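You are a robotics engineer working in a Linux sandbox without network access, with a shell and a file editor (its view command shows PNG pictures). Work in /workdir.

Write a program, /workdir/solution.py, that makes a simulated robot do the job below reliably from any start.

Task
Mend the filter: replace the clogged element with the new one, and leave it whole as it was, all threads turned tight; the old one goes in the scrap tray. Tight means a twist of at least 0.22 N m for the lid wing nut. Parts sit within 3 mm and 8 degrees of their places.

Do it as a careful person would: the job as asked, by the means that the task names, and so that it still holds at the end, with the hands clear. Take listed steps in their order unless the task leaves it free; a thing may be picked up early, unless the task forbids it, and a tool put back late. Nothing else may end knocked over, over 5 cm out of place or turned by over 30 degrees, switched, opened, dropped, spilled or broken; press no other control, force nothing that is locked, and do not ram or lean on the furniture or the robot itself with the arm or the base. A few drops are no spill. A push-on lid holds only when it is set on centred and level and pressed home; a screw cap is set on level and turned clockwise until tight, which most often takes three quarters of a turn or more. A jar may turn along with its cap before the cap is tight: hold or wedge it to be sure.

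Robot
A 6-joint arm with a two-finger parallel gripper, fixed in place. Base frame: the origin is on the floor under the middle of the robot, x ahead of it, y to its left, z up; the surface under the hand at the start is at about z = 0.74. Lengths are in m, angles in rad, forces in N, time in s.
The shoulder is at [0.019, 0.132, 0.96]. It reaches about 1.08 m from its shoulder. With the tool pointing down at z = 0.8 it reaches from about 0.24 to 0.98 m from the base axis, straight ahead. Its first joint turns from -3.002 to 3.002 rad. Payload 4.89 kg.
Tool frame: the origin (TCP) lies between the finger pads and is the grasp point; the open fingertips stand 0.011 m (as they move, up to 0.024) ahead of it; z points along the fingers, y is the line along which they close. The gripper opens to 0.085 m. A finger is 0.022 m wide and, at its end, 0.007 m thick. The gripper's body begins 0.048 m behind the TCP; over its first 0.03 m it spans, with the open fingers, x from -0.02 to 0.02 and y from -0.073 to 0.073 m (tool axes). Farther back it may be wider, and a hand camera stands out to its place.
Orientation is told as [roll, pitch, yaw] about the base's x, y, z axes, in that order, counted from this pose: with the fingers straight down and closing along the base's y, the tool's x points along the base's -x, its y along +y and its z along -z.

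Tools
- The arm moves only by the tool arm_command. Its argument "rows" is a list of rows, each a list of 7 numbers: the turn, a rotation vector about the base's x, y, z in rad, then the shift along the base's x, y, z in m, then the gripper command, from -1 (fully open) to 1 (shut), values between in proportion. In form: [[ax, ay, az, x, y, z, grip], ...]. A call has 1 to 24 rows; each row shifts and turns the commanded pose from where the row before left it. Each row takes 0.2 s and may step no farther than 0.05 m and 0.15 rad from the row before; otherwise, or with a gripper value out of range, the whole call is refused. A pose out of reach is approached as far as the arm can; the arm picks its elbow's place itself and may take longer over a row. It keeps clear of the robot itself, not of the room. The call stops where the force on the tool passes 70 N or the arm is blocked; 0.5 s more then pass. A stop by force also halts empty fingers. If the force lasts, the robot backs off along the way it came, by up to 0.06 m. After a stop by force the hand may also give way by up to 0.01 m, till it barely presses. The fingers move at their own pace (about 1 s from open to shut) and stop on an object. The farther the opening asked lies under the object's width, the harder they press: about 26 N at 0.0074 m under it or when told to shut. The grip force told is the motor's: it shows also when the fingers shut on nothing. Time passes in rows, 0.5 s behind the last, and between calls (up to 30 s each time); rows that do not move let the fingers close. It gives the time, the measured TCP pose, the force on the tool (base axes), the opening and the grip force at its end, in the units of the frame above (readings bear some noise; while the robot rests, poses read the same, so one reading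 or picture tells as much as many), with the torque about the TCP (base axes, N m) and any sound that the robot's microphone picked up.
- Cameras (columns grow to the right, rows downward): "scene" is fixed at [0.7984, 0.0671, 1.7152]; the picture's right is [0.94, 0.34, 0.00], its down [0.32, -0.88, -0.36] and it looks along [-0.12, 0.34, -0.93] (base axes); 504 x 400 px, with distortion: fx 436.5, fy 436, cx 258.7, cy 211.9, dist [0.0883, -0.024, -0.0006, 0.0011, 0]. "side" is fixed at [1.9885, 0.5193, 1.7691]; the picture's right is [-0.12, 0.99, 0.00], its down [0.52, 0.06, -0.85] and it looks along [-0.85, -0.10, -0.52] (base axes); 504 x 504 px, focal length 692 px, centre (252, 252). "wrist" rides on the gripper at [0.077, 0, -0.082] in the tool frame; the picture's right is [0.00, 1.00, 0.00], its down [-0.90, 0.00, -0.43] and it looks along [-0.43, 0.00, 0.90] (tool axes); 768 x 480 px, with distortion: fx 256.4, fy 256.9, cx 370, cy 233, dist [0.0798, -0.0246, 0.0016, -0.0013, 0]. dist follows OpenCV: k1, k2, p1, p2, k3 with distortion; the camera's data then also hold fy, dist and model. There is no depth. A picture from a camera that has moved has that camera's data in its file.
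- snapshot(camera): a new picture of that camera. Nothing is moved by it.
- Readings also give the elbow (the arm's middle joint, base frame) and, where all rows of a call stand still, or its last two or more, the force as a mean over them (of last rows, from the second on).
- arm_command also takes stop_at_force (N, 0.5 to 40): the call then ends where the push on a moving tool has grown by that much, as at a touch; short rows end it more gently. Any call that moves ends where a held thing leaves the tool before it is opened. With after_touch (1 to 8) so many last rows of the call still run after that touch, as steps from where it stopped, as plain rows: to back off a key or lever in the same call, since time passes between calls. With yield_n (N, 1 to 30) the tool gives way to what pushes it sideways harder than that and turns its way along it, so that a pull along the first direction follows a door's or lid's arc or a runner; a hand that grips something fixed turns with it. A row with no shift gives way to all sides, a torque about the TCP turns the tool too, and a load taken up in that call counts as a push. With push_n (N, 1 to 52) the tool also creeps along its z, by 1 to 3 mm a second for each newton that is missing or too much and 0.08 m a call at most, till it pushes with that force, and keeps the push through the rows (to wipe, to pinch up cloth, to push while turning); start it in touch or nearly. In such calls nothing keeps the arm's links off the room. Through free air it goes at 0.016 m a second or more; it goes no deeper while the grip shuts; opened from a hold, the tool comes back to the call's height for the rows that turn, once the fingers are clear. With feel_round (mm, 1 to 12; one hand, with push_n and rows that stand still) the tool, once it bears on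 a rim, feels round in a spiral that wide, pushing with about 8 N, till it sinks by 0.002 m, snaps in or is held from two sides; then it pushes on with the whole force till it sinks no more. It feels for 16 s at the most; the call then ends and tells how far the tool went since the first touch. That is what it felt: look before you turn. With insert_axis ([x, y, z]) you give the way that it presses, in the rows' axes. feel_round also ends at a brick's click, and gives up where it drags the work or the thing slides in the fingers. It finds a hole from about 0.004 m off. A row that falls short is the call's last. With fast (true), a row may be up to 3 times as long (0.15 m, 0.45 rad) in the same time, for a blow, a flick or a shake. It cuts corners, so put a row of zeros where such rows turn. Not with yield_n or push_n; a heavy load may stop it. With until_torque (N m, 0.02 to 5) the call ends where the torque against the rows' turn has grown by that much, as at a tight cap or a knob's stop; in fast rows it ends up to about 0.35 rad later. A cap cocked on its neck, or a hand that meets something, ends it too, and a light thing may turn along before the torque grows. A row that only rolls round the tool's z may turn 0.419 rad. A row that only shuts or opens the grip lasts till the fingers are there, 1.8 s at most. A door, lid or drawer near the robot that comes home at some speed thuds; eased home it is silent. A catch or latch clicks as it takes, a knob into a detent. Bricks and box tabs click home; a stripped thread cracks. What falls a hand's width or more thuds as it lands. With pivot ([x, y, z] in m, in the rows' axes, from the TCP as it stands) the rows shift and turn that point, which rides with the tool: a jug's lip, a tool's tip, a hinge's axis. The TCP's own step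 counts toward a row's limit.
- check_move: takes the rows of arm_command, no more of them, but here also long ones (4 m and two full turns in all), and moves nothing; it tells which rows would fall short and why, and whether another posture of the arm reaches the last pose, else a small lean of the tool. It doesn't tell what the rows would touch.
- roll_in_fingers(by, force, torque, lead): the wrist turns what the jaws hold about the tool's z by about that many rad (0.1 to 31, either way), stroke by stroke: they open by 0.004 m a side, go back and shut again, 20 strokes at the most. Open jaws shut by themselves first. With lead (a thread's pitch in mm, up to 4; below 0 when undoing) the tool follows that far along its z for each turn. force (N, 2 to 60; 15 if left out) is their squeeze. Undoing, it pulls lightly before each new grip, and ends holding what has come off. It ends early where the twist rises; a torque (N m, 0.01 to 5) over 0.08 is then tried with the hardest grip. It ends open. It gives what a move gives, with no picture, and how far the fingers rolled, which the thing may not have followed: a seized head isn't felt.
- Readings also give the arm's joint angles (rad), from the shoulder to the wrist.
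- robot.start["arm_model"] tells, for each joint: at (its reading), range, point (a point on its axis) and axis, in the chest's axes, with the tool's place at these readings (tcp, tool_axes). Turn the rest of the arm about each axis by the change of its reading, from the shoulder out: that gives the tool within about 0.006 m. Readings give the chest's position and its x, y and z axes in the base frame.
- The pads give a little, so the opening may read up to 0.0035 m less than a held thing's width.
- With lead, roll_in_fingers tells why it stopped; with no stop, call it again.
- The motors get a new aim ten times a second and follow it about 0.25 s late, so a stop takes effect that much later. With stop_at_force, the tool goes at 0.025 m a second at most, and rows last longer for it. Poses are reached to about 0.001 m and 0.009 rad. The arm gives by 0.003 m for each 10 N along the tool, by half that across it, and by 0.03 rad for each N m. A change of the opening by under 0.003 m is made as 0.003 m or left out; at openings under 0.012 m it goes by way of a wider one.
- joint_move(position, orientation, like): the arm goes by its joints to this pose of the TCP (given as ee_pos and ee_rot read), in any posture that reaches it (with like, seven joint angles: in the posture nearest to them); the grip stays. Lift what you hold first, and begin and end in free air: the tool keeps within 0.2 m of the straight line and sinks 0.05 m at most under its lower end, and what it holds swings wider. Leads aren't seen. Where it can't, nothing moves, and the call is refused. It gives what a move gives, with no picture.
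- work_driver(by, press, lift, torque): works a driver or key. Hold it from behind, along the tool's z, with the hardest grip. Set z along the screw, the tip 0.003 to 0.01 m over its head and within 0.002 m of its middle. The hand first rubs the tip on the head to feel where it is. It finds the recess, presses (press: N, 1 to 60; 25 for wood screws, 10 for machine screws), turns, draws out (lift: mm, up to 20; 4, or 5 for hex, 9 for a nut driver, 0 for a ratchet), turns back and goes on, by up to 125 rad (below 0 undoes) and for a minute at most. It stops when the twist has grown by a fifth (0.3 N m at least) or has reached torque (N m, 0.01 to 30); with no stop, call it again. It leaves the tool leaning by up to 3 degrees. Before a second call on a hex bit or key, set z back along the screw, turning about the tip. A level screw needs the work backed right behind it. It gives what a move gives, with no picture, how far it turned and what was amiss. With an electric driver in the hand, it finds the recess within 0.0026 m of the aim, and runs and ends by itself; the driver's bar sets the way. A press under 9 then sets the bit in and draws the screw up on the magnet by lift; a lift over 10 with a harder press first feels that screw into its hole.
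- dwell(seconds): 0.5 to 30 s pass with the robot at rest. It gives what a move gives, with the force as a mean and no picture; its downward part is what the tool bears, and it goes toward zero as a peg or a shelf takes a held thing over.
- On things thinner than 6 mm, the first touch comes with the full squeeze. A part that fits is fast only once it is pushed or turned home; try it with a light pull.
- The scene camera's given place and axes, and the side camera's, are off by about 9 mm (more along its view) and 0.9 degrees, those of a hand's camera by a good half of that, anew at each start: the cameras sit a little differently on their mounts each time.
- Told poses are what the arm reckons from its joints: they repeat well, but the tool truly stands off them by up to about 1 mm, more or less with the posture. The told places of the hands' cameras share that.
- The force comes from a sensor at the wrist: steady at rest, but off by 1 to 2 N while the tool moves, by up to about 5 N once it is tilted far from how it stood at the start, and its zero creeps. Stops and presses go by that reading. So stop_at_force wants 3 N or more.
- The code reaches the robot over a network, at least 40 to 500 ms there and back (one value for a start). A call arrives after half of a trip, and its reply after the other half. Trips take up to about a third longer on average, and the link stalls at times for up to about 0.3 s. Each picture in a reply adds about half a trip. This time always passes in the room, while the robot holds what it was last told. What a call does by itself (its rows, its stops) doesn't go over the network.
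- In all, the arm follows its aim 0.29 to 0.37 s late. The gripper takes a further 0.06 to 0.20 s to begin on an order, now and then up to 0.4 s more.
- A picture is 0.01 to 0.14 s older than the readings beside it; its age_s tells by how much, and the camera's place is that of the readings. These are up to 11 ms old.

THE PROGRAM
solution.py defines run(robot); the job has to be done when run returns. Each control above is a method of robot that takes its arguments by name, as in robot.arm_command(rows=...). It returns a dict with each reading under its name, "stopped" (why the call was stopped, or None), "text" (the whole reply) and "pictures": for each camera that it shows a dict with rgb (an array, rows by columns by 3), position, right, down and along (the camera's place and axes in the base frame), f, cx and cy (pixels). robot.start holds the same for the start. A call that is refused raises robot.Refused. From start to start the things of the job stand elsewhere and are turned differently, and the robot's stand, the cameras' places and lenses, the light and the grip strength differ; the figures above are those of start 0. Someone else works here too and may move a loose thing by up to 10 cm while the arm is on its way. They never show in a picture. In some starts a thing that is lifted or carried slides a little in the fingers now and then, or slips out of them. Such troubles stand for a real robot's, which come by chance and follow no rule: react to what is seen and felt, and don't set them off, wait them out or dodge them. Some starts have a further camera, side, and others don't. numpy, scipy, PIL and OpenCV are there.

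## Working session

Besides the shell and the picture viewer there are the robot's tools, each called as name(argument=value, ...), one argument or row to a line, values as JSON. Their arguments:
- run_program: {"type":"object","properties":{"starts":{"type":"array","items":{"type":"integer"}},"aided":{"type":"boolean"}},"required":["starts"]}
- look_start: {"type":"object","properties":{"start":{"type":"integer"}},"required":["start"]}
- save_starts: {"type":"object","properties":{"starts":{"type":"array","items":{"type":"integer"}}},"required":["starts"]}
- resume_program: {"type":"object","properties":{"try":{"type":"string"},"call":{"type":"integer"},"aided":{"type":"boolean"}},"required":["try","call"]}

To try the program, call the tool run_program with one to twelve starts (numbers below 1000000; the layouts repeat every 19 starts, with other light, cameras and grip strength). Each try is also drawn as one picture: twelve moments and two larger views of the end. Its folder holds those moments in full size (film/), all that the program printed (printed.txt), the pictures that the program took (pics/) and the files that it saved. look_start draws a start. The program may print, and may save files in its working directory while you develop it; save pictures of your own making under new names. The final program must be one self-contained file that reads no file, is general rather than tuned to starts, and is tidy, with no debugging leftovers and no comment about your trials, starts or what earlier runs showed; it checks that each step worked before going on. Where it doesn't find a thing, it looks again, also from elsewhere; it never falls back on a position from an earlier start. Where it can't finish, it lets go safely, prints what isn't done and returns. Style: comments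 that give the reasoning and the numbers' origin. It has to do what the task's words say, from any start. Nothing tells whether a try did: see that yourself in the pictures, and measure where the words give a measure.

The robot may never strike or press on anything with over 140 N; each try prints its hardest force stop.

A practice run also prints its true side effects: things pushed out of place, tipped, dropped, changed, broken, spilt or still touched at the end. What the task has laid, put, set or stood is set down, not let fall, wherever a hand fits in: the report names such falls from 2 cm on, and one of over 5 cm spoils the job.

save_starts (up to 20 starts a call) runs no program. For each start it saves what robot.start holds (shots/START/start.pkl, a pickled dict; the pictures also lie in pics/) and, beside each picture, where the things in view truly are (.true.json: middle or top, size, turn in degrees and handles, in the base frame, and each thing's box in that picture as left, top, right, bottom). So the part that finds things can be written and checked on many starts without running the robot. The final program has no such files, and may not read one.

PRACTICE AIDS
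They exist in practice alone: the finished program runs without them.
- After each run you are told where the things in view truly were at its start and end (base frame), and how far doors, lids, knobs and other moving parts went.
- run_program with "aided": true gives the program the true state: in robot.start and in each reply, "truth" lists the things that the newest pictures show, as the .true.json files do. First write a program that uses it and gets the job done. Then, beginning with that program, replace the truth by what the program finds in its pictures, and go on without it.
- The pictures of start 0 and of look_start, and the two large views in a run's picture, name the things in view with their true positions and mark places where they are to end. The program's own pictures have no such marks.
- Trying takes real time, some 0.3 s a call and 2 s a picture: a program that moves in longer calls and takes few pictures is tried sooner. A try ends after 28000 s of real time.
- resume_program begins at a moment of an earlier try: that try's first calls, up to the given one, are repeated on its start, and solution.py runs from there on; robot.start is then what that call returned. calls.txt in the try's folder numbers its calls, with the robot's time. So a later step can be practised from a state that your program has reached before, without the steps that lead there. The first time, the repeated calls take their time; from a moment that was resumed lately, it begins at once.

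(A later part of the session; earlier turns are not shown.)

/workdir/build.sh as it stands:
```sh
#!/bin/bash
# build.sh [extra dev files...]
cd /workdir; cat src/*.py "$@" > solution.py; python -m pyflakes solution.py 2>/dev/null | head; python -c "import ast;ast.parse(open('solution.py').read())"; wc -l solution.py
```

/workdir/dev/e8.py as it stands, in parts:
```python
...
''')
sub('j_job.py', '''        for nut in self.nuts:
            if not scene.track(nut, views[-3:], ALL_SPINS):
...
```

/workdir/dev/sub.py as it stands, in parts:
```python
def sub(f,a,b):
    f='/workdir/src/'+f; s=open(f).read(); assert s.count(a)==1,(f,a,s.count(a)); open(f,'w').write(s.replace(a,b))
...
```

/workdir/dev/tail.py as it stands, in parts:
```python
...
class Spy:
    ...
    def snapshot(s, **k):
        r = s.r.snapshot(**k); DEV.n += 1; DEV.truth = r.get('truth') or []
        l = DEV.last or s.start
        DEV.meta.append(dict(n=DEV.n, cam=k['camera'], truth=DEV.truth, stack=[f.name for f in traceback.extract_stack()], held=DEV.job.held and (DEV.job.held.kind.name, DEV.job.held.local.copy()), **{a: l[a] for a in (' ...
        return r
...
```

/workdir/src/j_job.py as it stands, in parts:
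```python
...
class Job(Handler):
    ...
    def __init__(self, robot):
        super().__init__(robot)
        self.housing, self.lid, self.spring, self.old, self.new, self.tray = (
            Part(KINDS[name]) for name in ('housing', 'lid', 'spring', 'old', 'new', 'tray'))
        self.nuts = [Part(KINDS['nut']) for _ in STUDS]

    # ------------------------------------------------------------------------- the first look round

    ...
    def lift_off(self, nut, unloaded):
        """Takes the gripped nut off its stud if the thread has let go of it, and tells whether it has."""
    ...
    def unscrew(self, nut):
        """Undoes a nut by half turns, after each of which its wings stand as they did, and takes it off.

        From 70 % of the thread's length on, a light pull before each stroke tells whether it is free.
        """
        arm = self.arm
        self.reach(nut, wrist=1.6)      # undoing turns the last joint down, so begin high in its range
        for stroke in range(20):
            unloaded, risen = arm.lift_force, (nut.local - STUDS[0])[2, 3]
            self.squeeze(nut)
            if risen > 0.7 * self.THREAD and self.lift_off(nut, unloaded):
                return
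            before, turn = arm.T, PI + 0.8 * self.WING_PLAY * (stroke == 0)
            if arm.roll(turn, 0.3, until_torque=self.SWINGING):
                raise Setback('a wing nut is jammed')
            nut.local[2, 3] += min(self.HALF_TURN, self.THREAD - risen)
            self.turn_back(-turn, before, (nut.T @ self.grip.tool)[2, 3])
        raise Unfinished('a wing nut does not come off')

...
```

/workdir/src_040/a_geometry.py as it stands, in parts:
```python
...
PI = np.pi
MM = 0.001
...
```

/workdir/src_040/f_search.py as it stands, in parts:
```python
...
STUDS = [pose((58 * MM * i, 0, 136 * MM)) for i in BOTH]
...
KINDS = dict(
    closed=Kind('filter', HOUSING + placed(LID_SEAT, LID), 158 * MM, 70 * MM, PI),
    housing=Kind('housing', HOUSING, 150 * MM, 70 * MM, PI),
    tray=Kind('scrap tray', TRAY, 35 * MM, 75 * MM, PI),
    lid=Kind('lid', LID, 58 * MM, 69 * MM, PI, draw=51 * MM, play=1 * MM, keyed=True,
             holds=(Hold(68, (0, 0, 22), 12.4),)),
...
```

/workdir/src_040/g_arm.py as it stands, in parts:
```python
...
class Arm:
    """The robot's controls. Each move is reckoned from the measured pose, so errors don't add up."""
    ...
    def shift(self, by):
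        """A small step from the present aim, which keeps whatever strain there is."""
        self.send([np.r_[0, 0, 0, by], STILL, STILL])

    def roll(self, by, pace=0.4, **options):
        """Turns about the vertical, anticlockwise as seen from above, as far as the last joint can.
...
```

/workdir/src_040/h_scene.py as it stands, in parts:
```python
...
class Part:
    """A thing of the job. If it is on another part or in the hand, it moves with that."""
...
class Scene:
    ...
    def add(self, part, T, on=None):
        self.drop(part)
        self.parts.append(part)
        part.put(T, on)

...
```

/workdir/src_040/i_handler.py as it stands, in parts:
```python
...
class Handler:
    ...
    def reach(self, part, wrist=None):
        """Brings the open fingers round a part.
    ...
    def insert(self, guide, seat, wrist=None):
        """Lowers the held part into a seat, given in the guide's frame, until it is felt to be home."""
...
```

resume_program(
  try="041_start4001",
  call=103,
  aided=true,
)

```text
start 4001: the program ran to its end; ended at 225 s after 15 calls; force stops 0; side effects: none; picture: runs/043_start4001/film.png
truly, at the start (base frame, m): new element middle [0.852, 0.268, 0.796], turned 72.0 degrees; filter lid middle [0.624, 0.256, 0.869], turned 45.0 degrees; lid wing nut middle [0.583, 0.215, 0.886], turned 45.0 degrees; lid wing nut middle [0.665, 0.297, 0.886], turned 45.0 degrees; scrap top [0.61, 0.044, 0.744], turned 45.0 degrees; return filter leaflet middle [0.446, 0.41, 0.873], turned 56.0 degrees; filter housing middle [0.622, 0.258, 0.815], turned 45.0 degrees; scrap tray middle [0.61, 0.044, 0.757], turned 45.0 degrees
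truly, at the end (base frame, m): new element middle [0.852, 0.268, 0.796], turned 72.0 degrees; filter lid middle [0.624, 0.256, 0.869], turned 45.0 degrees; lid wing nut middle [0.583, 0.215, 0.886], turned 45.0 degrees; lid wing nut middle [0.665, 0.297, 0.891], turned -100.0 degrees; scrap top [0.61, 0.044, 0.744], turned 45.0 degrees; filter housing middle [0.621, 0.258, 0.815], turned 45.0 degrees; return filter leaflet middle [0.446, 0.41, 0.873], turned 56.0 degrees; scrap tray middle [0.61, 0.044, 0.757], turned 45.0 degrees; pump gasket middle [0.938, 0.617, 0.768], turned 45.0 degrees
start [664.7 297.8 903.2] yaw -2.55 w 16.8 [-0.1, -0.4, 0.4] [0.04, -0.02, 0.03] None
up 3 [664.7 297.8 906.5] yaw -2.55 w 16.8 [-0.3, -0.5, -0.1] [0.08, -0.03, 0.0] None
down 3 [664.6 297.8 903.6] yaw -2.55 w 16.8 [-0.5, -0.1, 0.7] [0.02, -0.06, 0.01] None
roll [664.5 297.8 903.6] yaw -2.47 w 16.8 [-0.1, -0.4, 0.5] [0.07, -0.01, 0.01] None
roll [664.5 297.8 903.6] yaw -2.39 w 16.8 [-0.1, 0.0, 0.1] [0.0, 0.0, 0.03] None
roll [664.5 297.9 903.6] yaw -2.31 w 16.8 [0.1, -0.5, 0.9] [0.07, 0.02, 0.01] None
roll [664.5 297.9 903.6] yaw -2.23 w 16.8 [-0.1, -0.5, 1.0] [0.05, -0.01, 0.01] None
roll [664.5 297.9 903.6] yaw -2.15 w 16.8 [-0.2, -0.6, 0.9] [0.08, -0.01, 0.02] None
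roll [664.5 297.9 903.6] yaw -2.07 w 16.8 [0.1, -0.1, 0.3] [0.0, 0.02, 0.0] None
roll [664.4 297.9 903.6] yaw -1.99 w 16.8 [0.1, -0.3, 0.7] [0.04, 0.02, 0.0] None
roll [664.4 298.  903.6] yaw -1.91 w 16.8 [-0.3, -0.5, 0.6] [0.07, -0.03, 0.0] None
roll [664.4 298.  903.6] yaw -1.83 w 16.8 [0.3, -0.6, 0.3] [0.08, 0.06, 0.01] None
roll [664.4 298.  903.6] yaw -1.75 w 16.8 [0.0, -0.4, 0.1] [0.06, 0.0, 0.01] None
open [664.4 298.  903.6] yaw -1.75 w 49.7 [0.0, -0.4, 0.1] [0.06, 0.0, 0.01] None
```

```bash
cd /workdir && cat > dev/probe.py <<'E'

def run(robot):
    print('\n'.join(l[:200] for l in robot.start['text'].split('\n') if not l.startswith(('joint', 'elbow', 'chest'))))
    print([(t['name'], t['centre'], t['yaw'], t['tilt']) for t in robot.snapshot(camera='wrist')['truth'] if 'nut' in t['name'] or 'hous' in t['name']])
E
./build.sh dev/probe.py
```

```text
1850 solution.py
```

resume_program(
  try="041_start4001",
  call=104,
  aided=true,
)

```text
start 4001: the program ran to its end; ended at 213 s after 1 calls; force stops 0; side effects: rf nut1 is still touched; picture: runs/044_start4001/film.png
truly, at the start (base frame, m): new element middle [0.852, 0.268, 0.796], turned 72.0 degrees; filter lid middle [0.624, 0.256, 0.869], turned 45.0 degrees; lid wing nut middle [0.583, 0.215, 0.886], turned 45.0 degrees; lid wing nut middle [0.665, 0.297, 0.886], turned 45.0 degrees; scrap top [0.61, 0.044, 0.744], turned 45.0 degrees; return filter leaflet middle [0.446, 0.41, 0.873], turned 56.0 degrees; filter housing middle [0.622, 0.258, 0.815], turned 45.0 degrees; scrap tray middle [0.61, 0.044, 0.757], turned 45.0 degrees
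truly, at the end (base frame, m): new element middle [0.852, 0.268, 0.796], turned 72.0 degrees; filter lid middle [0.64, 0.243, 0.869], turned 66.0 degrees; lid wing nut middle [0.617, 0.19, 0.886], turned 66.0 degrees; lid wing nut middle [0.664, 0.296, 0.891], turned -137.0 degrees; scrap top [0.61, 0.044, 0.744], turned 45.0 degrees; filter housing middle [0.637, 0.244, 0.815], turned 66.0 degrees; return filter leaflet middle [0.446, 0.41, 0.873], turned 56.0 degrees; scrap tray middle [0.61, 0.044, 0.757], turned 45.0 degrees; pump gasket middle [0.938, 0.617, 0.768], turned 45.0 degrees
time: 212.9
ee_pos: [0.664, 0.2973, 0.9031]
ee_rot: [-0.005, -0.002, -1.923]
contact_force: [-0.9, -1.4, 0.0]
moment: [-0.09, -0.08, 0.0]
width: 0.0161
grasp_force: 43.1
stopped in row 4: the torque grew by the amount asked; the commanded pose is now the measured one
[('lid wing nut', [0.617, 0.19, 0.886], 66.0, 0), ('lid wing nut', [0.664, 0.296, 0.891], -136.0, 0), ('filter housing', [0.637, 0.244, 0.815], 66.0, 0)]
```

resume_program(
  try="041_start4001",
  call=106,
  aided=true,
)

```text
start 4001: the program ran to its end; ended at 216 s after 1 calls; force stops 0; side effects: none; picture: runs/045_start4001/film.png
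truly, at the start (base frame, m): new element middle [0.852, 0.268, 0.796], turned 72.0 degrees; filter lid middle [0.624, 0.256, 0.869], turned 45.0 degrees; lid wing nut middle [0.583, 0.215, 0.886], turned 45.0 degrees; lid wing nut middle [0.665, 0.297, 0.886], turned 45.0 degrees; scrap top [0.61, 0.044, 0.744], turned 45.0 degrees; return filter leaflet middle [0.446, 0.41, 0.873], turned 56.0 degrees; filter housing middle [0.622, 0.258, 0.815], turned 45.0 degrees; scrap tray middle [0.61, 0.044, 0.757], turned 45.0 degrees
truly, at the end (base frame, m): new element middle [0.852, 0.268, 0.796], turned 72.0 degrees; filter lid middle [0.64, 0.243, 0.869], turned 66.0 degrees; lid wing nut middle [0.617, 0.19, 0.886], turned 66.0 degrees; lid wing nut middle [0.664, 0.296, 0.891], turned -136.0 degrees; scrap top [0.61, 0.044, 0.744], turned 45.0 degrees; filter housing middle [0.637, 0.244, 0.815], turned 66.0 degrees; return filter leaflet middle [0.446, 0.41, 0.873], turned 56.0 degrees; scrap tray middle [0.61, 0.044, 0.757], turned 45.0 degrees
time: 215.6
ee_pos: [0.6643, 0.2981, 0.9334]
ee_rot: [-0.005, -0.002, -1.948]
contact_force: [-0.5, -0.6, 0.1]
moment: [0.09, -0.06, 0.01]
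width: 0.0367
grasp_force: 0.1
[('lid wing nut', [0.617, 0.19, 0.886], 66.0, 0), ('lid wing nut', [0.664, 0.296, 0.891], -136.0, 0), ('filter housing', [0.637, 0.244, 0.815], 66.0, 0)]
```

```bash
cd /workdir && cat > dev/probe.py <<'E'

def run(robot):
    arm = Arm(robot); arm.opening = 0
    def show(t):
        r = arm.reading; print(t, (np.array(r['ee_pos']) * 1000).round(1), 'yaw %.2f w %.1f' % (r['ee_rot'][2], r['width'] * 1000), r['contact_force'], r['moment'], r['stopped'])
    def where(): print([(t['name'], t['centre'], t['yaw'], t['tilt']) for t in robot.snapshot(camera='wrist')['truth'] if 'nut' in t['name'] or 'hous' in t['name']])
    show('start'); where()
    for i in range(10):
        arm.roll(0.08); show('roll')
        if abs(arm.twist) > 0.35: break
    where()
    arm.roll(-0.08); show('back')
    arm.shift(3 * MM * Z); show('up 3'); where()
    arm.shift(3 * MM * Z); show('up 6'); where()
E
./build.sh dev/probe.py
```

```text
1860 solution.py
```

resume_program(
  try="041_start4001",
  call=103,
  aided=true,
)

```text
start 4001: the program ran to its end; ended at 222 s after 14 calls; force stops 0; side effects: rf nut1 is still touched; picture: runs/046_start4001/film.png
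truly, at the start (base frame, m): new element middle [0.852, 0.268, 0.796], turned 72.0 degrees; filter lid middle [0.624, 0.256, 0.869], turned 45.0 degrees; lid wing nut middle [0.583, 0.215, 0.886], turned 45.0 degrees; lid wing nut middle [0.665, 0.297, 0.886], turned 45.0 degrees; scrap top [0.61, 0.044, 0.744], turned 45.0 degrees; return filter leaflet middle [0.446, 0.41, 0.873], turned 56.0 degrees; filter housing middle [0.622, 0.258, 0.815], turned 45.0 degrees; scrap tray middle [0.61, 0.044, 0.757], turned 45.0 degrees
truly, at the end (base frame, m): new element middle [0.852, 0.268, 0.796], turned 72.0 degrees; filter lid middle [0.624, 0.256, 0.869], turned 45.0 degrees; lid wing nut middle [0.583, 0.215, 0.886], turned 45.0 degrees; lid wing nut middle [0.664, 0.297, 0.897], turned -144.0 degrees; scrap top [0.61, 0.044, 0.744], turned 45.0 degrees; filter housing middle [0.622, 0.258, 0.815], turned 45.0 degrees; return filter leaflet middle [0.446, 0.41, 0.873], turned 56.0 degrees; scrap tray middle [0.61, 0.044, 0.757], turned 45.0 degrees; pump gasket middle [0.938, 0.617, 0.768], turned 45.0 degrees
start [664.7 297.8 903.2] yaw -2.55 w 16.8 [-0.1, -0.4, 0.4] [0.04, -0.02, 0.03] None
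[('lid wing nut', [0.583, 0.215, 0.886], 45.0, 0), ('lid wing nut', [0.665, 0.297, 0.891], -146.0, 0), ('filter housing', [0.621, 0.258, 0.815], 45.0, 0)]
roll [664.7 297.9 903.2] yaw -2.47 w 16.8 [-0.4, -0.6, 0.6] [0.08, -0.05, -0.17] None
roll [664.6 297.9 903.2] yaw -2.40 w 16.8 [0.1, -0.6, 0.4] [0.08, 0.02, -0.11] None
roll [664.6 298.  903.2] yaw -2.31 w 16.8 [0.0, 0.0, 0.6] [0.0, 0.01, -0.04] None
roll [664.6 298.  903.2] yaw -2.23 w 16.4 [-0.2, -0.6, 0.7] [0.09, 0.0, 0.03] None
roll [664.6 298.  903.2] yaw -2.15 w 16.1 [-0.3, -0.1, 0.1] [0.02, -0.05, 0.0] None
roll [664.5 298.  903.2] yaw -2.08 w 15.7 [-0.4, -0.3, 0.3] [0.07, -0.05, -0.23] None
roll [664.4 297.8 903.2] yaw -2.00 w 16.1 [-0.9, -1.1, 0.3] [0.05, -0.01, -0.55] None
[('lid wing nut', [0.583, 0.215, 0.886], 45.0, 0), ('lid wing nut', [0.665, 0.297, 0.891], -143.0, 0), ('filter housing', [0.622, 0.258, 0.815], 45.0, 0)]
back [664.4 297.8 903.2] yaw -2.07 w 16.1 [0.0, -0.9, 0.6] [0.06, 0.03, 0.01] None
up 3 [664.5 297.4 906.6] yaw -2.07 w 16.1 [0.3, -0.9, 0.0] [0.13, 0.04, 0.01] None
[('lid wing nut', [0.583, 0.215, 0.886], 45.0, 0), ('lid wing nut', [0.665, 0.297, 0.895], -145.0, 0), ('filter housing', [0.622, 0.258, 0.815], 45.0, 0)]
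up 6 [664.6 297.6 909.4] yaw -2.07 w 16.1 [0.2, -0.2, -0.2] [0.02, 0.04, -0.01] None
[('lid wing nut', [0.583, 0.215, 0.886], 45.0, 0), ('lid wing nut', [0.664, 0.297, 0.897], -145.0, 0), ('filter housing', [0.622, 0.258, 0.815], 45.0, 0)]
```

```bash
cd /workdir && grep -h '!! ' runs/0[2-4]*/log.txt | sed 's/.*!! //' | sort | uniq -c | sort -rn; python - <<'E'
import sys; sys.path.insert(0,'dev')
from sub import sub
sub('j_job.py',"""        self.nuts = [Part(KINDS['nut']) for _ in STUDS]
""","""        self.nuts = [Part(KINDS['nut']) for _ in STUDS]
        self.loosened = set()   # the nuts that have been worked on
""")
sub('j_job.py',"""        From 70 % of the thread's length on, a light pull before each stroke tells whether it is free.
        \"\"\"
        arm = self.arm
        self.reach(nut, wrist=1.6)      # undoing turns the last joint down, so begin high in its range
""","""        From 70 % of the thread's length on, a light pull before each stroke tells whether it is free.
        A nut that was worked on before is pulled from the first: if it has dropped back onto its stud,
        it lifts off freely but may not turn.
        \"\"\"
        arm, again = self.arm, nut in self.loosened
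        self.reach(nut, wrist=1.6)      # undoing turns the last joint down, so begin high in its range
        self.loosened.add(nut)
""")
sub('j_job.py',"""            if risen > 0.7 * self.THREAD and self.lift_off(nut, unloaded):
                return
            before, turn = arm.T, PI + 0.8 * self.WING_PLAY * (stroke == 0)
            if arm.roll(turn, 0.3, until_torque=self.SWINGING):
""","""            if (again or risen > 0.7 * self.THREAD) and self.lift_off(nut, unloaded):
                return
            # The first stroke is slow: a stop comes 0.3 s late, and a nut that sticks swings the filter meanwhile.
            before, (turn, pace) = arm.T, (PI, 0.3) if stroke else (PI + 0.8 * self.WING_PLAY, 0.15)
            if arm.roll(turn, pace, until_torque=self.SWINGING):
""")
E
awk 'length>120' src/*.py; cat dev/check.py; grep -h BREAKAWAY runs/*/log.txt | awk '{print $4,$5,$6,$7}' | sort | tail -8
```

```text
    100 Setback a part slipped out of the fingers
     43 Setback the arm fell short of a pose
     13 Setback there is no clear way for the arm
     10 Setback the fingers did not close on the spring
      8 Unfinished the wing nut is nowhere to be seen
      5 Setback the fingers did not close on the wing nut
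      5 Setback the arm was stopped: stopped in row 1: the held thing left the tool; the commanded pose is now the measured one
      3 Unfinished the hand cannot get at the spring where it is
      2 Unfinished the lid is nowhere to be seen
      1 Unfinished the spring is nowhere to be seen
      1 Unfinished the spring could not be stood up and taken squarely
      1 Unfinished the new element is nowhere to be seen
      1 Unfinished the hand cannot get at the wing nut where it is
      1 Unfinished the hand cannot get at the new element where it is
      1 Unfinished the clogged element is nowhere to be seen
      1 Setback the wing nut slid in the fingers
      1 Setback the spring slid in the fingers
      1 Setback the lid slid in the fingers
      1 Setback the lid did not go home
      1 Setback the fingers did not get round the wing nut
      1 Setback the fingers did not get round the spring
      1 Setback the arm was stopped: stopped in row 1: the force on the tool passed its limit at 70 N (the readings are from after the stop); the commanded pose is now the measured one


# ============================================================================= development: breakaway test, injected drops
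INJECT = 0.12
CHECK = False
def breakaway(job):
    for nut in job.nuts:
        job.reach(nut, wrist=1.0); job.squeeze(nut); L = []
        for _ in range(17):
            job.arm.roll(0.04); L.append(job.arm.twist)
        say('BREAKAWAY %.2f' % -min(L), np.round(np.array(L) * 100))
        job.arm.grip(job.grip.opening); job.arm.go(backed(job.arm.T, 0.07), GUARDED)
_steps = Job.steps
Job.steps = lambda self: _steps(self) + [('check', lambda: breakaway(self))] * (CHECK and bool(DEV.start.get('truth')))
_cmd = Spy.arm_command
def arm_command(s, **k):
    job = DEV.job
    if not hasattr(s, 'rng'): s.rng = np.random.default_rng(int(np.asarray(s.start['pictures']['wrist']['rgb']).sum())); s.drops = 0
    rows = np.array(k['rows'])
    if INJECT and job.held and job.arm.held_width and len(k) == 1 and len(rows) > 2 and abs(rows[:, 3:6]).sum() > 0.02 and s.drops < 4 and s.rng.random() < INJECT:
        n = s.rng.integers(1, len(rows)); s.drops += 1
        rows = np.vstack([rows[:n + 1], np.zeros((5, 7))]); rows[:, 6] = 1
        rows[max(n - 2, 0):n + 1, 6] = max(1 - 2 * (job.arm.width + 0.012) / 0.085, -1)
        say('INJECTED DROP', job.held.kind.name); k = dict(rows=rows[:24].tolist())
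        r = _cmd(s, **k); r['stopped'] = 'left the tool'; return r
    return _cmd(s, **k)
Spy.arm_command = arm_command
0.40 [ -7. -11.
0.40 [ -7. -11.
0.40 [-18. -16. -14.
0.43 [ -9. -7.
0.43 [-11. -11. -6.
0.43 [-43. -30. -36.
0.44 [-13. -11. -9.
0.46 [-11. -8. -9.
```

```bash
cd /workdir && ./build.sh && wc -l solution.py && awk 'length>120' solution.py | head; diff final_041.py solution.py; python -c "import ast;ast.parse(open('solution.py').read())"; ls
```

```text
1851 solution.py
1851 solution.py
1553a1554
>         self.loosened = set()   # the nuts that have been worked on
1669a1671,1672
>         A nut that was worked on before is pulled from the first: if it has dropped back onto its stud,
>         it lifts off freely but may not turn.
1671c1674
<         arm = self.arm
---
>         arm, again = self.arm, nut in self.loosened
1672a1676
>         self.loosened.add(nut)
1676c1680
<             if risen > 0.7 * self.THREAD and self.lift_off(nut, unloaded):
---
>             if (again or risen > 0.7 * self.THREAD) and self.lift_off(nut, unloaded):
1678,1679c1682,1684
<             before, turn = arm.T, PI + 0.8 * self.WING_PLAY * (stroke == 0)
<             if arm.roll(turn, 0.3, until_torque=self.SWINGING):
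---
>             # The first stroke is slow: a stop comes 0.3 s late, and a nut that sticks swings the filter meanwhile.
>             before, (turn, pace) = arm.T, (PI, 0.3) if stroke else (PI + 0.8 * self.WING_PLAY, 0.15)
>             if arm.roll(turn, pace, until_torque=self.SWINGING):
aided.py
aided2.py
build.sh
c.png
c2.png
crop.py
dev
exp.py
final_041.py
lib.py
m1.png
m2.png
pics
runs
shots
solution.py
src
src_022
src_024
src_026
src_028
src_029
src_033
src_040
start0
tab.py
tr.py
```

```bash
cd /workdir && sed -n 1,470p solution.py
```

```text
"""Replaces the clogged element of the return filter.

The order is the leaflet's. Both wing nuts, the lid and the spring come off and are stood on the bench,
the clogged element goes in the scrap tray, the new one goes in, and the rest goes back on.

Each part is known as a few boxes and cylinders. It is found by its colour, and measured by fitting their
edges to the wrist camera's pictures. Since things may be moved or slip, every part is looked at again
just before it is taken or fitted, and moves near things stop at a touch. After a mishap the part is
searched for, stood up if it has fallen over, and the step begins afresh.

Poses are 4x4 matrices in the base frame. Units are m, rad and N unless it says otherwise.
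"""
import itertools
from typing import NamedTuple

import cv2
import numpy as np
from scipy import ndimage
from scipy.optimize import least_squares
from scipy.spatial.transform import Rotation

PI = np.pi
MM = 0.001
X, Y, Z = np.eye(3)


# ----------------------------------------------------------------------------- geometry

def pose(at=(0, 0, 0), turn=(0, 0, 0)):
    """A 4x4 pose from a position and a rotation vector."""
    T = np.eye(4)
    T[:3, :3], T[:3, 3] = Rotation.from_rotvec(turn).as_matrix(), at
    return T


def carry(T, points):
    return np.asarray(points) @ T[:3, :3].T + T[:3, 3]


def inverse(T):
    return np.linalg.inv(T)


def shifted(T, by):
    return pose(by) @ T


def turned(T, turn, about=None):
    """T turned by a rotation vector of the base frame about a point (its own origin if none)."""
    about = T[:3, 3] if about is None else np.asarray(about)
    return pose(about, turn) @ pose(-about) @ T


def turn_between(A, B):
    return Rotation.from_matrix(B[:3, :3] @ A[:3, :3].T).as_rotvec()


def heading(v):
    return np.arctan2(v[1], v[0])


def wrap(angle, period=2 * PI):
    return (angle + period / 2) % period - period / 2


def length(v):
    return np.linalg.norm(v, axis=-1)


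def unit(v):
    return v / (length(v)[..., None] + 1e-12)


class Solid(NamedTuple):
    """A box, or a cylinder about its own z. Everything in the room is built of these."""
    frame: np.ndarray
    half: np.ndarray
    round: bool
    paint: str
    sharp: bool     # whether its edges are true enough to be measured in pictures


def box(x, y, z, paint='', sharp=True, turn=(0, 0, 0)):
    """A box from its (low, high) ranges in mm."""
    low, high = np.array([x, y, z], float).T * MM
    return Solid(pose((low + high) / 2, turn), abs(high - low) / 2, False, paint, sharp)


def cylinder(radius, z, paint='', sharp=True, x=0, y=0):
    """An upright cylinder from its radius and its (low, high) range in mm."""
    return box((x - radius, x + radius), (y - radius, y + radius), z, paint, sharp)._replace(round=True)


def placed(T, solids):
    return [s._replace(frame=T @ s.frame) for s in solids]


def lowest(solids):
    """The height of the solids' lowest point."""
    def drop(s):
        up = abs(s.frame[2, :3])
        return length(up[:2]) * s.half[0] + up[2] * s.half[2] if s.round else up @ s.half

    return min(s.frame[2, 3] - drop(s) for s in solids)


def cast(solids, origin, rays):
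    """For each unit ray from origin: how far it runs to the first solid, and which one (-1: none)."""
    depth, index = np.full(len(rays), np.inf), np.full(len(rays), -1)
    for i, s in enumerate(solids):
        middle = s.frame[:3, 3] - origin
        gap = middle @ middle - s.half @ s.half
        some = np.flatnonzero(rays @ middle >= np.sqrt(gap)) if gap > 0 else np.arange(len(rays))
        o, d = -middle @ s.frame[:3, :3], rays[some] @ s.frame[:3, :3] + 1e-12
        a, b = (-s.half - o) / d, (s.half - o) / d
        near, far = np.minimum(a, b).max(1), np.maximum(a, b).min(1)
        if s.round:
            a, b = d[:, 0] ** 2 + d[:, 1] ** 2, d[:, :2] @ o[:2]
            root = np.sqrt(np.maximum(b * b - a * (o[:2] @ o[:2] - s.half[0] ** 2), 0))
            near, far = np.maximum(near, (-b - root) / a), np.minimum(far, (root - b) / a)
        hit = (near < far) & (near > 0) & (near < depth[some])
        depth[some[hit]], index[some[hit]] = near[hit], i
    return depth, index


def distance(solids, points):
    """Each point's distance from the nearest solid, below 0 inside it."""
    best = np.full(np.shape(points)[:-1], 1.0)
    for s in solids:
        q = (points - s.frame[:3, 3]) @ s.frame[:3, :3]
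        if s.round:
            q = np.stack([np.hypot(q[..., 0], q[..., 1]), q[..., 2]], -1)
        q = abs(q) - s.half[-q.shape[-1]:]
        best = np.minimum(best, length(np.maximum(q, 0)) + np.minimum(q.max(-1), 0))
    return best


def edges(solid, step, eye=None):
    """Points along a solid's edges and their tangents; with eye, a cylinder's two outlines too."""
    def along(half):
        n = max(1, round(2 * half / step))
        return ((np.arange(n) + 0.5) / n * 2 - 1)[:, None] * half

    h, points, tangents = solid.half, [], []
    if solid.round:
        a = along(PI * h[0]) / h[0]
        for side in (1, -1) if h[2] > 0.3 * MM else (1,):
            points.append(h[0] * (np.cos(a) * X + np.sin(a) * Y) + side * h[2] * Z)
            tangents.append(np.cos(a) * Y - np.sin(a) * X)
        o = np.zeros(3) if eye is None else carry(inverse(solid.frame), eye)
        if length(o[:2]) > h[0] and h[2] > step:
            for a in heading(o) + np.array([1, -1]) * np.arccos(h[0] / length(o[:2])):
                points.append(h[0] * (np.cos(a) * X + np.sin(a) * Y) + along(h[2]) * Z)
                tangents.append(np.broadcast_to(Z, points[-1].shape))
    else:
        for (u, v, w), i, j in itertools.product([(X, Y, Z), (Y, Z, X), (Z, X, Y)], (1, -1), (1, -1)):
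            points.append(along(h @ u) * u + h * (i * v + j * w))
            tangents.append(np.broadcast_to(u, points[-1].shape))
    return carry(solid.frame, np.vstack(points)), np.vstack(tangents) @ solid.frame[:3, :3].T


def skin(solids, step):
    """Points all over the solids' surfaces, at most step apart, for reckoning clearance."""
    points = []
    for s in solids:
        grid = [np.linspace(-1, 1, int(np.ceil(2 * h / step)) + 1) for h in s.half]
        q = np.array(list(itertools.product(*grid)))
        q = q[abs(q).max(1) == 1]
        if s.round:
            q[:, :2] = unit(q[:, :2]) * abs(q[:, :2]).max(1, keepdims=True)
        points.append(carry(s.frame, q * s.half))
    return np.vstack(points)


# ----------------------------------------------------------------------------- shapes

# The parts' sizes are in mm from the middle of their undersides, as triangulated from their edges.
# The paint 'any' marks what has no telling colour: holes, shadowed hollows and small fittings.
BOTH = (1, -1)
HOUSING = [
    box((-65.3, 65.3), (-45.5, 45.5), (0.5, 8), 'green'),                       # plate
    cylinder(33, (8, 100), 'green'),                                            # bowl
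    cylinder(27.3, (100, 100.1), 'any'),                                        # its mouth
    box((-12, 12), (-53, 53), (28, 52), 'any', False),                          # ports
    *[box((32 * i, 69 * i), (-10.9, 10.9), (91, 99), 'green') for i in BOTH],   # ears
    *[cylinder(4, (100, 150.3), 'any', x=58 * i) for i in BOTH]]                # studs
LID = [
    cylinder(34, (1.2, 33), 'green'),
    cylinder(30.5, (33, 38.1), 'green', False),
    cylinder(31, (38.1, 38.3), 'green'),
    cylinder(20, (38, 43), 'green', False),
    cylinder(13, (46, 56), 'any'),                                              # breather cap
    *[cylinder(10.9, (2, 35.5), 'green', x=58 * i) for i in BOTH],              # bosses
    *[cylinder(5.3, (36, 36.1), 'any', x=58 * i) for i in BOTH],                # their holes
    *[box((33 * i, 49 * i), (-4, 4), (2, 32), 'green') for i in BOTH]]          # webs
NUT = [
    cylinder(8, (0, 10.2), 'steel'),
    cylinder(4.5, (10.2, 10.3), 'any'),
    *[box((4.2 * i, 19.2 * i), (-1.8, 1.8), (5.8, 15), 'steel', False, -0.86 * i * Y) for i in BOTH],   # wings
    *[box((13.3 * i, 19.7 * i), (-1.8, 1.8), (12.5, 20.8), 'steel') for i in BOTH]]                     # their tips
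SPRING = [cylinder(10.4, (0, 12.7), 'steel'), cylinder(8.4, (12.7, 12.8), 'any')]


def element(pleats, caps):
    return [cylinder(24.6, (94.5, 108), caps), cylinder(6.3, (108, 111.6), caps),
            cylinder(24.2, (3.5, 94.5), pleats), cylinder(24.4, (0, 3.5), caps)]


TRAY = [box((-75, 75), (-65, 65), (0, 4), 'red', False),
        *[box((72 * i, 75 * i), (-65, 65), (0, 35), 'red') for i in BOTH],
        *[box((-75, 75), (62 * i, 65 * i), (0, 35), 'red') for i in BOTH]]


def tip_reach(width):
    """How far the fingertips stand ahead of the TCP: they swing on an arc, from 11 mm open to 24 mm shut."""
    return np.interp(width, (0, 0.02, 0.05, 0.07, 0.085), (0.024, 0.0235, 0.020, 0.016, 0.011))


def fingers(width):
    """The fingers at an opening, in the tool's frame: pads 22 by 7 mm, and their backs."""
    w, tip = width / 2 / MM, tip_reach(width) / MM
    return [s for i in BOTH for s in (box((-11, 11), (w * i, (w + 7) * i), (tip - 38, tip)),
                                      box((-8, 8), ((w + 7) * i, (w + 14) * i), (tip - 38, tip - 6)))]


def knuckles(width):
    """The links behind the fingers, and the gripper's body.

    The outer links stand out 73 mm when open. They swing on an arc too, and come in only near shut.
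    """
    w, tip = width / 2 / MM, tip_reach(width) / MM
    outer = np.interp(width, (0, 0.035, 0.085), (65, 71, 73))
    links = [s for i in BOTH for s in (box((-14, 14), ((w + 2) * i, (w + 26) * i), (tip - 55, tip - 36)),
                                       box((-20, 20), (min(w, 12) * i, outer * i), (-90, tip - 55)))]
    return links + [box((-22, 22), (-40, 40), (-80, -48)), cylinder(40, (-150, -72))]


WRIST = [box((38, 100), (-30, 30), (-118, -76)), box((-55, -38), (-20, 20), (-150, -95))]   # camera, cable box
BENCH_HEIGHT = 0.74     # as told; the survey checks it


# ----------------------------------------------------------------------------- pictures

class View:
    """One picture with its camera. mount is the camera's offset from where it is told to be."""

    def __init__(self, picture, mount=None, hand=()):
        self.rgb = np.asarray(picture['rgb'])[..., :3]
        self.size = np.array(self.rgb.shape[1::-1])
        axes = np.array([picture[k] for k in ('right', 'down', 'along')]).T
        self.told = pose(picture['position'], Rotation.from_matrix(axes).as_rotvec())
        self.mount = np.eye(4) if mount is None else mount
        self.hand = list(hand)
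        self.focal = np.array([picture['f'], picture.get('fy', picture['f'])])
        # The told centre counts from the picture's corner, array indices from the first pixel's middle.
        self.centre = np.array([picture['cx'], picture['cy']]) - 0.5
        self.dist = np.array(picture.get('dist', np.zeros(5)), float)

    @property
    def frame(self):
        return self.told @ self.mount

    @property
    def eye(self):
        return self.frame[:3, 3]

    def project(self, points):
        """Pixel positions; points behind or far beside the camera land well outside the picture."""
        q = carry(inverse(self.frame), points)
        x, y = np.moveaxis(q[..., :2] / np.maximum(q[..., 2:], 1e-6), -1, 0)
        k1, k2, p1, p2, k3 = self.dist
        r2 = np.minimum(x * x + y * y, 3.2)     # the lens polynomial folds back beyond the corners
        radial = 1 + r2 * (k1 + r2 * (k2 + r2 * k3))
        bent = np.stack([x * radial + 2 * p1 * x * y + p2 * (r2 + 2 * x * x),
                         y * radial + 2 * p2 * x * y + p1 * (r2 + 2 * y * y)], -1)
        uv = np.clip(bent * self.focal + self.centre, -5000, 5000)
        return np.where((q[..., 2:] > 0.01) & (x * x + y * y < 9)[..., None], uv, -5000)

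    def bearings(self, uv):
        """Unit rays through pixels, in the camera's own axes."""
        bent = ((uv - self.centre) / self.focal).reshape(-1, 1, 2)
        flat = cv2.undistortPoints(bent, np.eye(3), self.dist).reshape(-1, 2)
        return unit(np.c_[flat, np.ones(len(flat))])

    def rays(self, uv):
        return self.bearings(uv) @ self.frame[:3, :3].T

    def inside(self, uv, margin=0):
        return ((uv >= margin) & (uv <= self.size - 1 - margin)).all(-1)

    def share(self, image, points):
        """The mean of a map of this picture at some points, counting 0 for those outside it."""
        uv = self.project(points).reshape(1, -1, 2)
        return (self.inside(uv) * sample(image, uv)).mean()

    def sees(self, points, solids=(), margin=0):
        """Which points are in the picture and hidden neither by the hand nor by the solids."""
        reach = points - self.eye
        depth, _ = cast(self.hand + list(solids), self.eye, unit(reach))
        return self.inside(self.project(points), margin) & (depth > length(reach) - 1.0 * MM)


def sample(image, uv):
    """The image's values at an array of pixel positions, rows by columns by 2."""
    return cv2.remap(image, uv.astype(np.float32), None, cv2.INTER_LINEAR, borderMode=cv2.BORDER_REPLICATE)


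def calibrate(views):
    """Finds the wrist camera's true place on the hand, and a cloud of points on the things in view.

    The told place is off by some 5 mm and half a degree, and the nuts need better than 1 mm. The
    arm's poses are exact, so the true place is the one with which the two rays to each feature
    seen in two pictures meet.
    """
    sift = cv2.SIFT_create(contrastThreshold=0.015, enable_precise_upscale=True)
    features = []
    for view in views:
        keys, codes = sift.detectAndCompute(cv2.cvtColor(view.rgb, cv2.COLOR_RGB2GRAY), None)
        small = [i for i, k in enumerate(keys) if k.size < 12]      # large blobs have no exact middle
        features.append((view.bearings(np.array([keys[i].pt for i in small])), codes[small]))
    pairs = [(i, j, features[i][0][a.queryIdx], features[j][0][a.trainIdx])
             for i, j in itertools.combinations(range(len(views)), 2)
             for a, b in cv2.BFMatcher().knnMatch(features[i][1], features[j][1], k=2)
             if a.distance < 0.75 * b.distance]
    i, j, first, second = map(np.array, zip(*pairs))
    told = np.array([view.told for view in views])

    def meet(x):
        frames = told @ pose(x[:3], x[3:])
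        a, b = (np.einsum('nij,nj->ni', frames[k, :3, :3], d) for k, d in ((i, first), (j, second)))
        base, normal = frames[j, :3, 3] - frames[i, :3, 3], np.cross(a, b)
        sine = length(normal) + 1e-9
        s, t = ((np.cross(base, d) * normal).sum(1) / sine ** 2 for d in (b, a))
        miss = (base * normal).sum(1) / sine / (np.hypot(s, t) + 1e-9) * views[0].focal[0]
        sound = (np.minimum(s, t) > 0.05) & (s < 2) & (sine > 0.05)
        return miss, frames[i, :3, 3] + a * s[:, None], sound, sine

    # Features on the fingers stay at the same pixel; they and plain mismatches are left out.
    x = np.zeros(6)
    miss, _, sound, _ = meet(x)
    keep = sound & (abs(miss) < 12) & (length(first - second) > 0.02)
    for scale in (3, 1, 0.4):
        x = least_squares(lambda x: meet(x)[0][keep], x, loss='cauchy', f_scale=scale, x_scale=0.01).x
    miss, points, _, sine = meet(x)
    return pose(x[:3], x[3:]), points[keep & (abs(miss) < 0.5) & (sine > 0.15)]


# ----------------------------------------------------------------------------- measuring by edges

EDGE_STEP = 0.06    # a change of 6 % within a pixel counts as half an edge; the pictures' grain stays below it


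def contrast_image(view):
    """Brightness and two colour differences, scaled so that exposure doesn't matter."""
    rgb = cv2.GaussianBlur(view.rgb.astype(np.float32), (0, 0), 0.6)
    mix = np.array([[0.3, 0.5, 0.2], [1, -1, 0], [0.4, 0.4, -0.8]], np.float32)
    return rgb @ mix.T / np.float32(np.median(rgb) + 20)


def edge_profiles(view, solids, others, reach):
    """For the solids' visible edge points: how strong an edge the picture has at each offset across.

    Gives the points, each one's change of offset (px) for a metre's motion, the offsets, the
    strengths, and how many of the points glare leaves no trace of.
    """
    scale = length(solids[0].frame[:3, 3] - view.eye) / view.focal[0]
    found = [edges(s, 3 * scale, view.eye) for s in solids if s.sharp]
    points, tangents = (np.vstack(x) for x in zip(*found))
    seen = view.sees(points, list(solids) + list(others), margin=3)
    points, tangents = points[seen], tangents[seen]
    offsets = np.arange(-reach, reach + 0.1, 0.5)
    if not len(points):
        return points, points, offsets, np.zeros((0, len(offsets))), 0
    uv = view.project(points)
    motion = np.stack([(view.project(points + 1e-4 * axis) - uv) / 1e-4 for axis in (X, Y, Z)], -1)
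    along = unit(np.einsum('nij,nj->ni', motion, tangents))
    across = along[:, ::-1] * (1, -1)
    if not hasattr(view, 'contrast'):
        view.contrast = contrast_image(view)
    line = uv[:, None] + across[:, None] * np.arange(-reach - 0.5, reach + 0.6, 0.5)[:, None]
    values = sum(sample(view.contrast, line + k * along[:, None]) for k in (-1.2, 0, 1.2)) / 3
    washed = sample(paint_maps(view)['glare'], line[:, 1:-1][:, abs(offsets) < 2]).min(1).sum()
    return points, np.einsum('ni,nij->nj', across, motion), offsets, length(values[:, 2:] - values[:, :-2]), washed


def fit_edges(shape, T, views, others, slack, axes=np.eye(3), reach=6):
    """Moves a shape from the pose T till its edges lie on those in the pictures.

    slack is how far it may be off: three shifts (m) and three turns (rad), along the given axes.
    Gives the pose and the share of its visible edges that the pictures bear out. Up to half of
    them may be washed out by glare, and then don't count.
    """
    slack, origin, total = np.array(slack, float), T[:3, 3], np.zeros(6)
    for spreads in ((reach / 2, reach / 3), (reach / 4, 1.2), (1.0, 0.7)):
        rows, peaks, places, lost = [], [], [], 0
        for view in views:
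            points, push, offsets, strength, washed = edge_profiles(view, placed(T, shape), others, reach)
            lost += washed
            rows.append(np.c_[push @ axes, np.cross(points - origin, push) @ axes])
            # Each ridge of a profile is a candidate, placed by a parabola through its three samples.
            left, middle, right = strength[:, :-2], strength[:, 1:-1], strength[:, 2:]
            ridge = (middle > left) & (middle >= right)
            peaks.append(ridge * middle ** 2 / (middle ** 2 + EDGE_STEP ** 2))
            places.append(offsets[1:-1] + ridge * 0.25 * (right - left) / (abs(2 * middle - left - right) + 1e-9))
        J, peaks, places = np.vstack(rows), np.vstack(peaks), np.vstack(places)
        if len(J) < 10:
            return T, 0.0
        step = np.zeros(6)
        for spread in np.repeat(spreads, 4):
            weight = peaks * np.exp(-0.5 * ((places - (J @ step)[:, None]) / spread) ** 2)
            support = weight.max(1)
            weight /= weight.sum(1, keepdims=True) + 0.3
            # Neighbouring points share their errors, so about eight count as one.
            trust = weight.sum(1) / (8 * spread ** 2)
            pull = (weight * places).sum(1) / (8 * spread ** 2)
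            step = np.linalg.solve(J.T * trust @ J + np.diag(slack ** -2), J.T @ pull - total / slack ** 2)
        total += step
        T = shifted(turned(T, axes @ step[3:], origin), axes @ step[:3])
        origin = origin + axes @ step[:3]
    return T, float(support.sum() / max(len(J) - lost, len(J) / 2))


# ----------------------------------------------------------------------------- colours, the bench and the leaflet

def ramp(x, low, high):
    return np.clip((x - low) / (high - low), 0, 1)


def paint_maps(view):
    """How much each pixel looks like each paint, from 0 to 1.

    Colours are log ratios counted from the brown of bench and floor, which takes out the light's
    colour and strength. From there green lies at a = -0.4, red at a = +0.55, yellow at b = -0.75,
    bare steel at a = -0.17, b = +0.17, and the clogged pleats at a quarter of the brightness.
    Glare is where all three channels are at the camera's white, which lies between 200 and 255.
    """
    if not hasattr(view, 'paints'):
        r, g, b = np.moveaxis(np.log(cv2.GaussianBlur(view.rgb.astype(np.float32), (0, 0), 0.8) + 6), -1, 0)
        a, b, light = r - g, b - g, (r + g + b) / 3
        brown = (abs(a - 0.2) < 0.15) & (abs(b + 0.25) < 0.2) & (light > np.median(light) - 0.5)
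        a, b, light = (x - np.median(x[brown] if brown.any() else x) for x in (a, b, light))
        green = ramp(-a, 0.15, 0.28) * ramp(-a - b, 0.12, 0.25)
        least = view.rgb.min(-1).astype(np.float32)
        view.paints = {
            'green': green,
            'red': ramp(a + b, 0.25, 0.45) * ramp(light, -1.5, -1.1),
            'yellow': ramp(-b, 0.25, 0.45) * (1 - green),
            'steel': ramp(b - a, 0.10, 0.25) * ramp(b, 0.04, 0.12) * (1 - green),
            'dark': ramp(-light, 0.7, 1.05) * (1 - green),
            'glare': ramp(least / max(float(np.percentile(least, 99.5)), 200), 0.88, 0.94)}
    return view.paints


def plane_grid(centre, radius, cell, z):
    steps = np.arange(-radius, radius + cell / 2, cell)
    x, y = np.meshgrid(centre[0] + steps, centre[1] + steps)
    return np.stack([x, y, np.full_like(x, z)], -1)


def seen_cells(view, grid, solids=()):
    return view.sees(grid.reshape(-1, 3), solids, margin=4).reshape(grid.shape[:2])


class Bench:
    """A map of the bench top: how far each place is from the edge, and from things or glare.

    The floor beside the bench has the same colour, so colour only tells where nothing stands. That
    a cell is on the bench at all is told by its grain looking the same from several places.
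    """
    CELL, RADIUS = 2.5 * MM, 0.5
```

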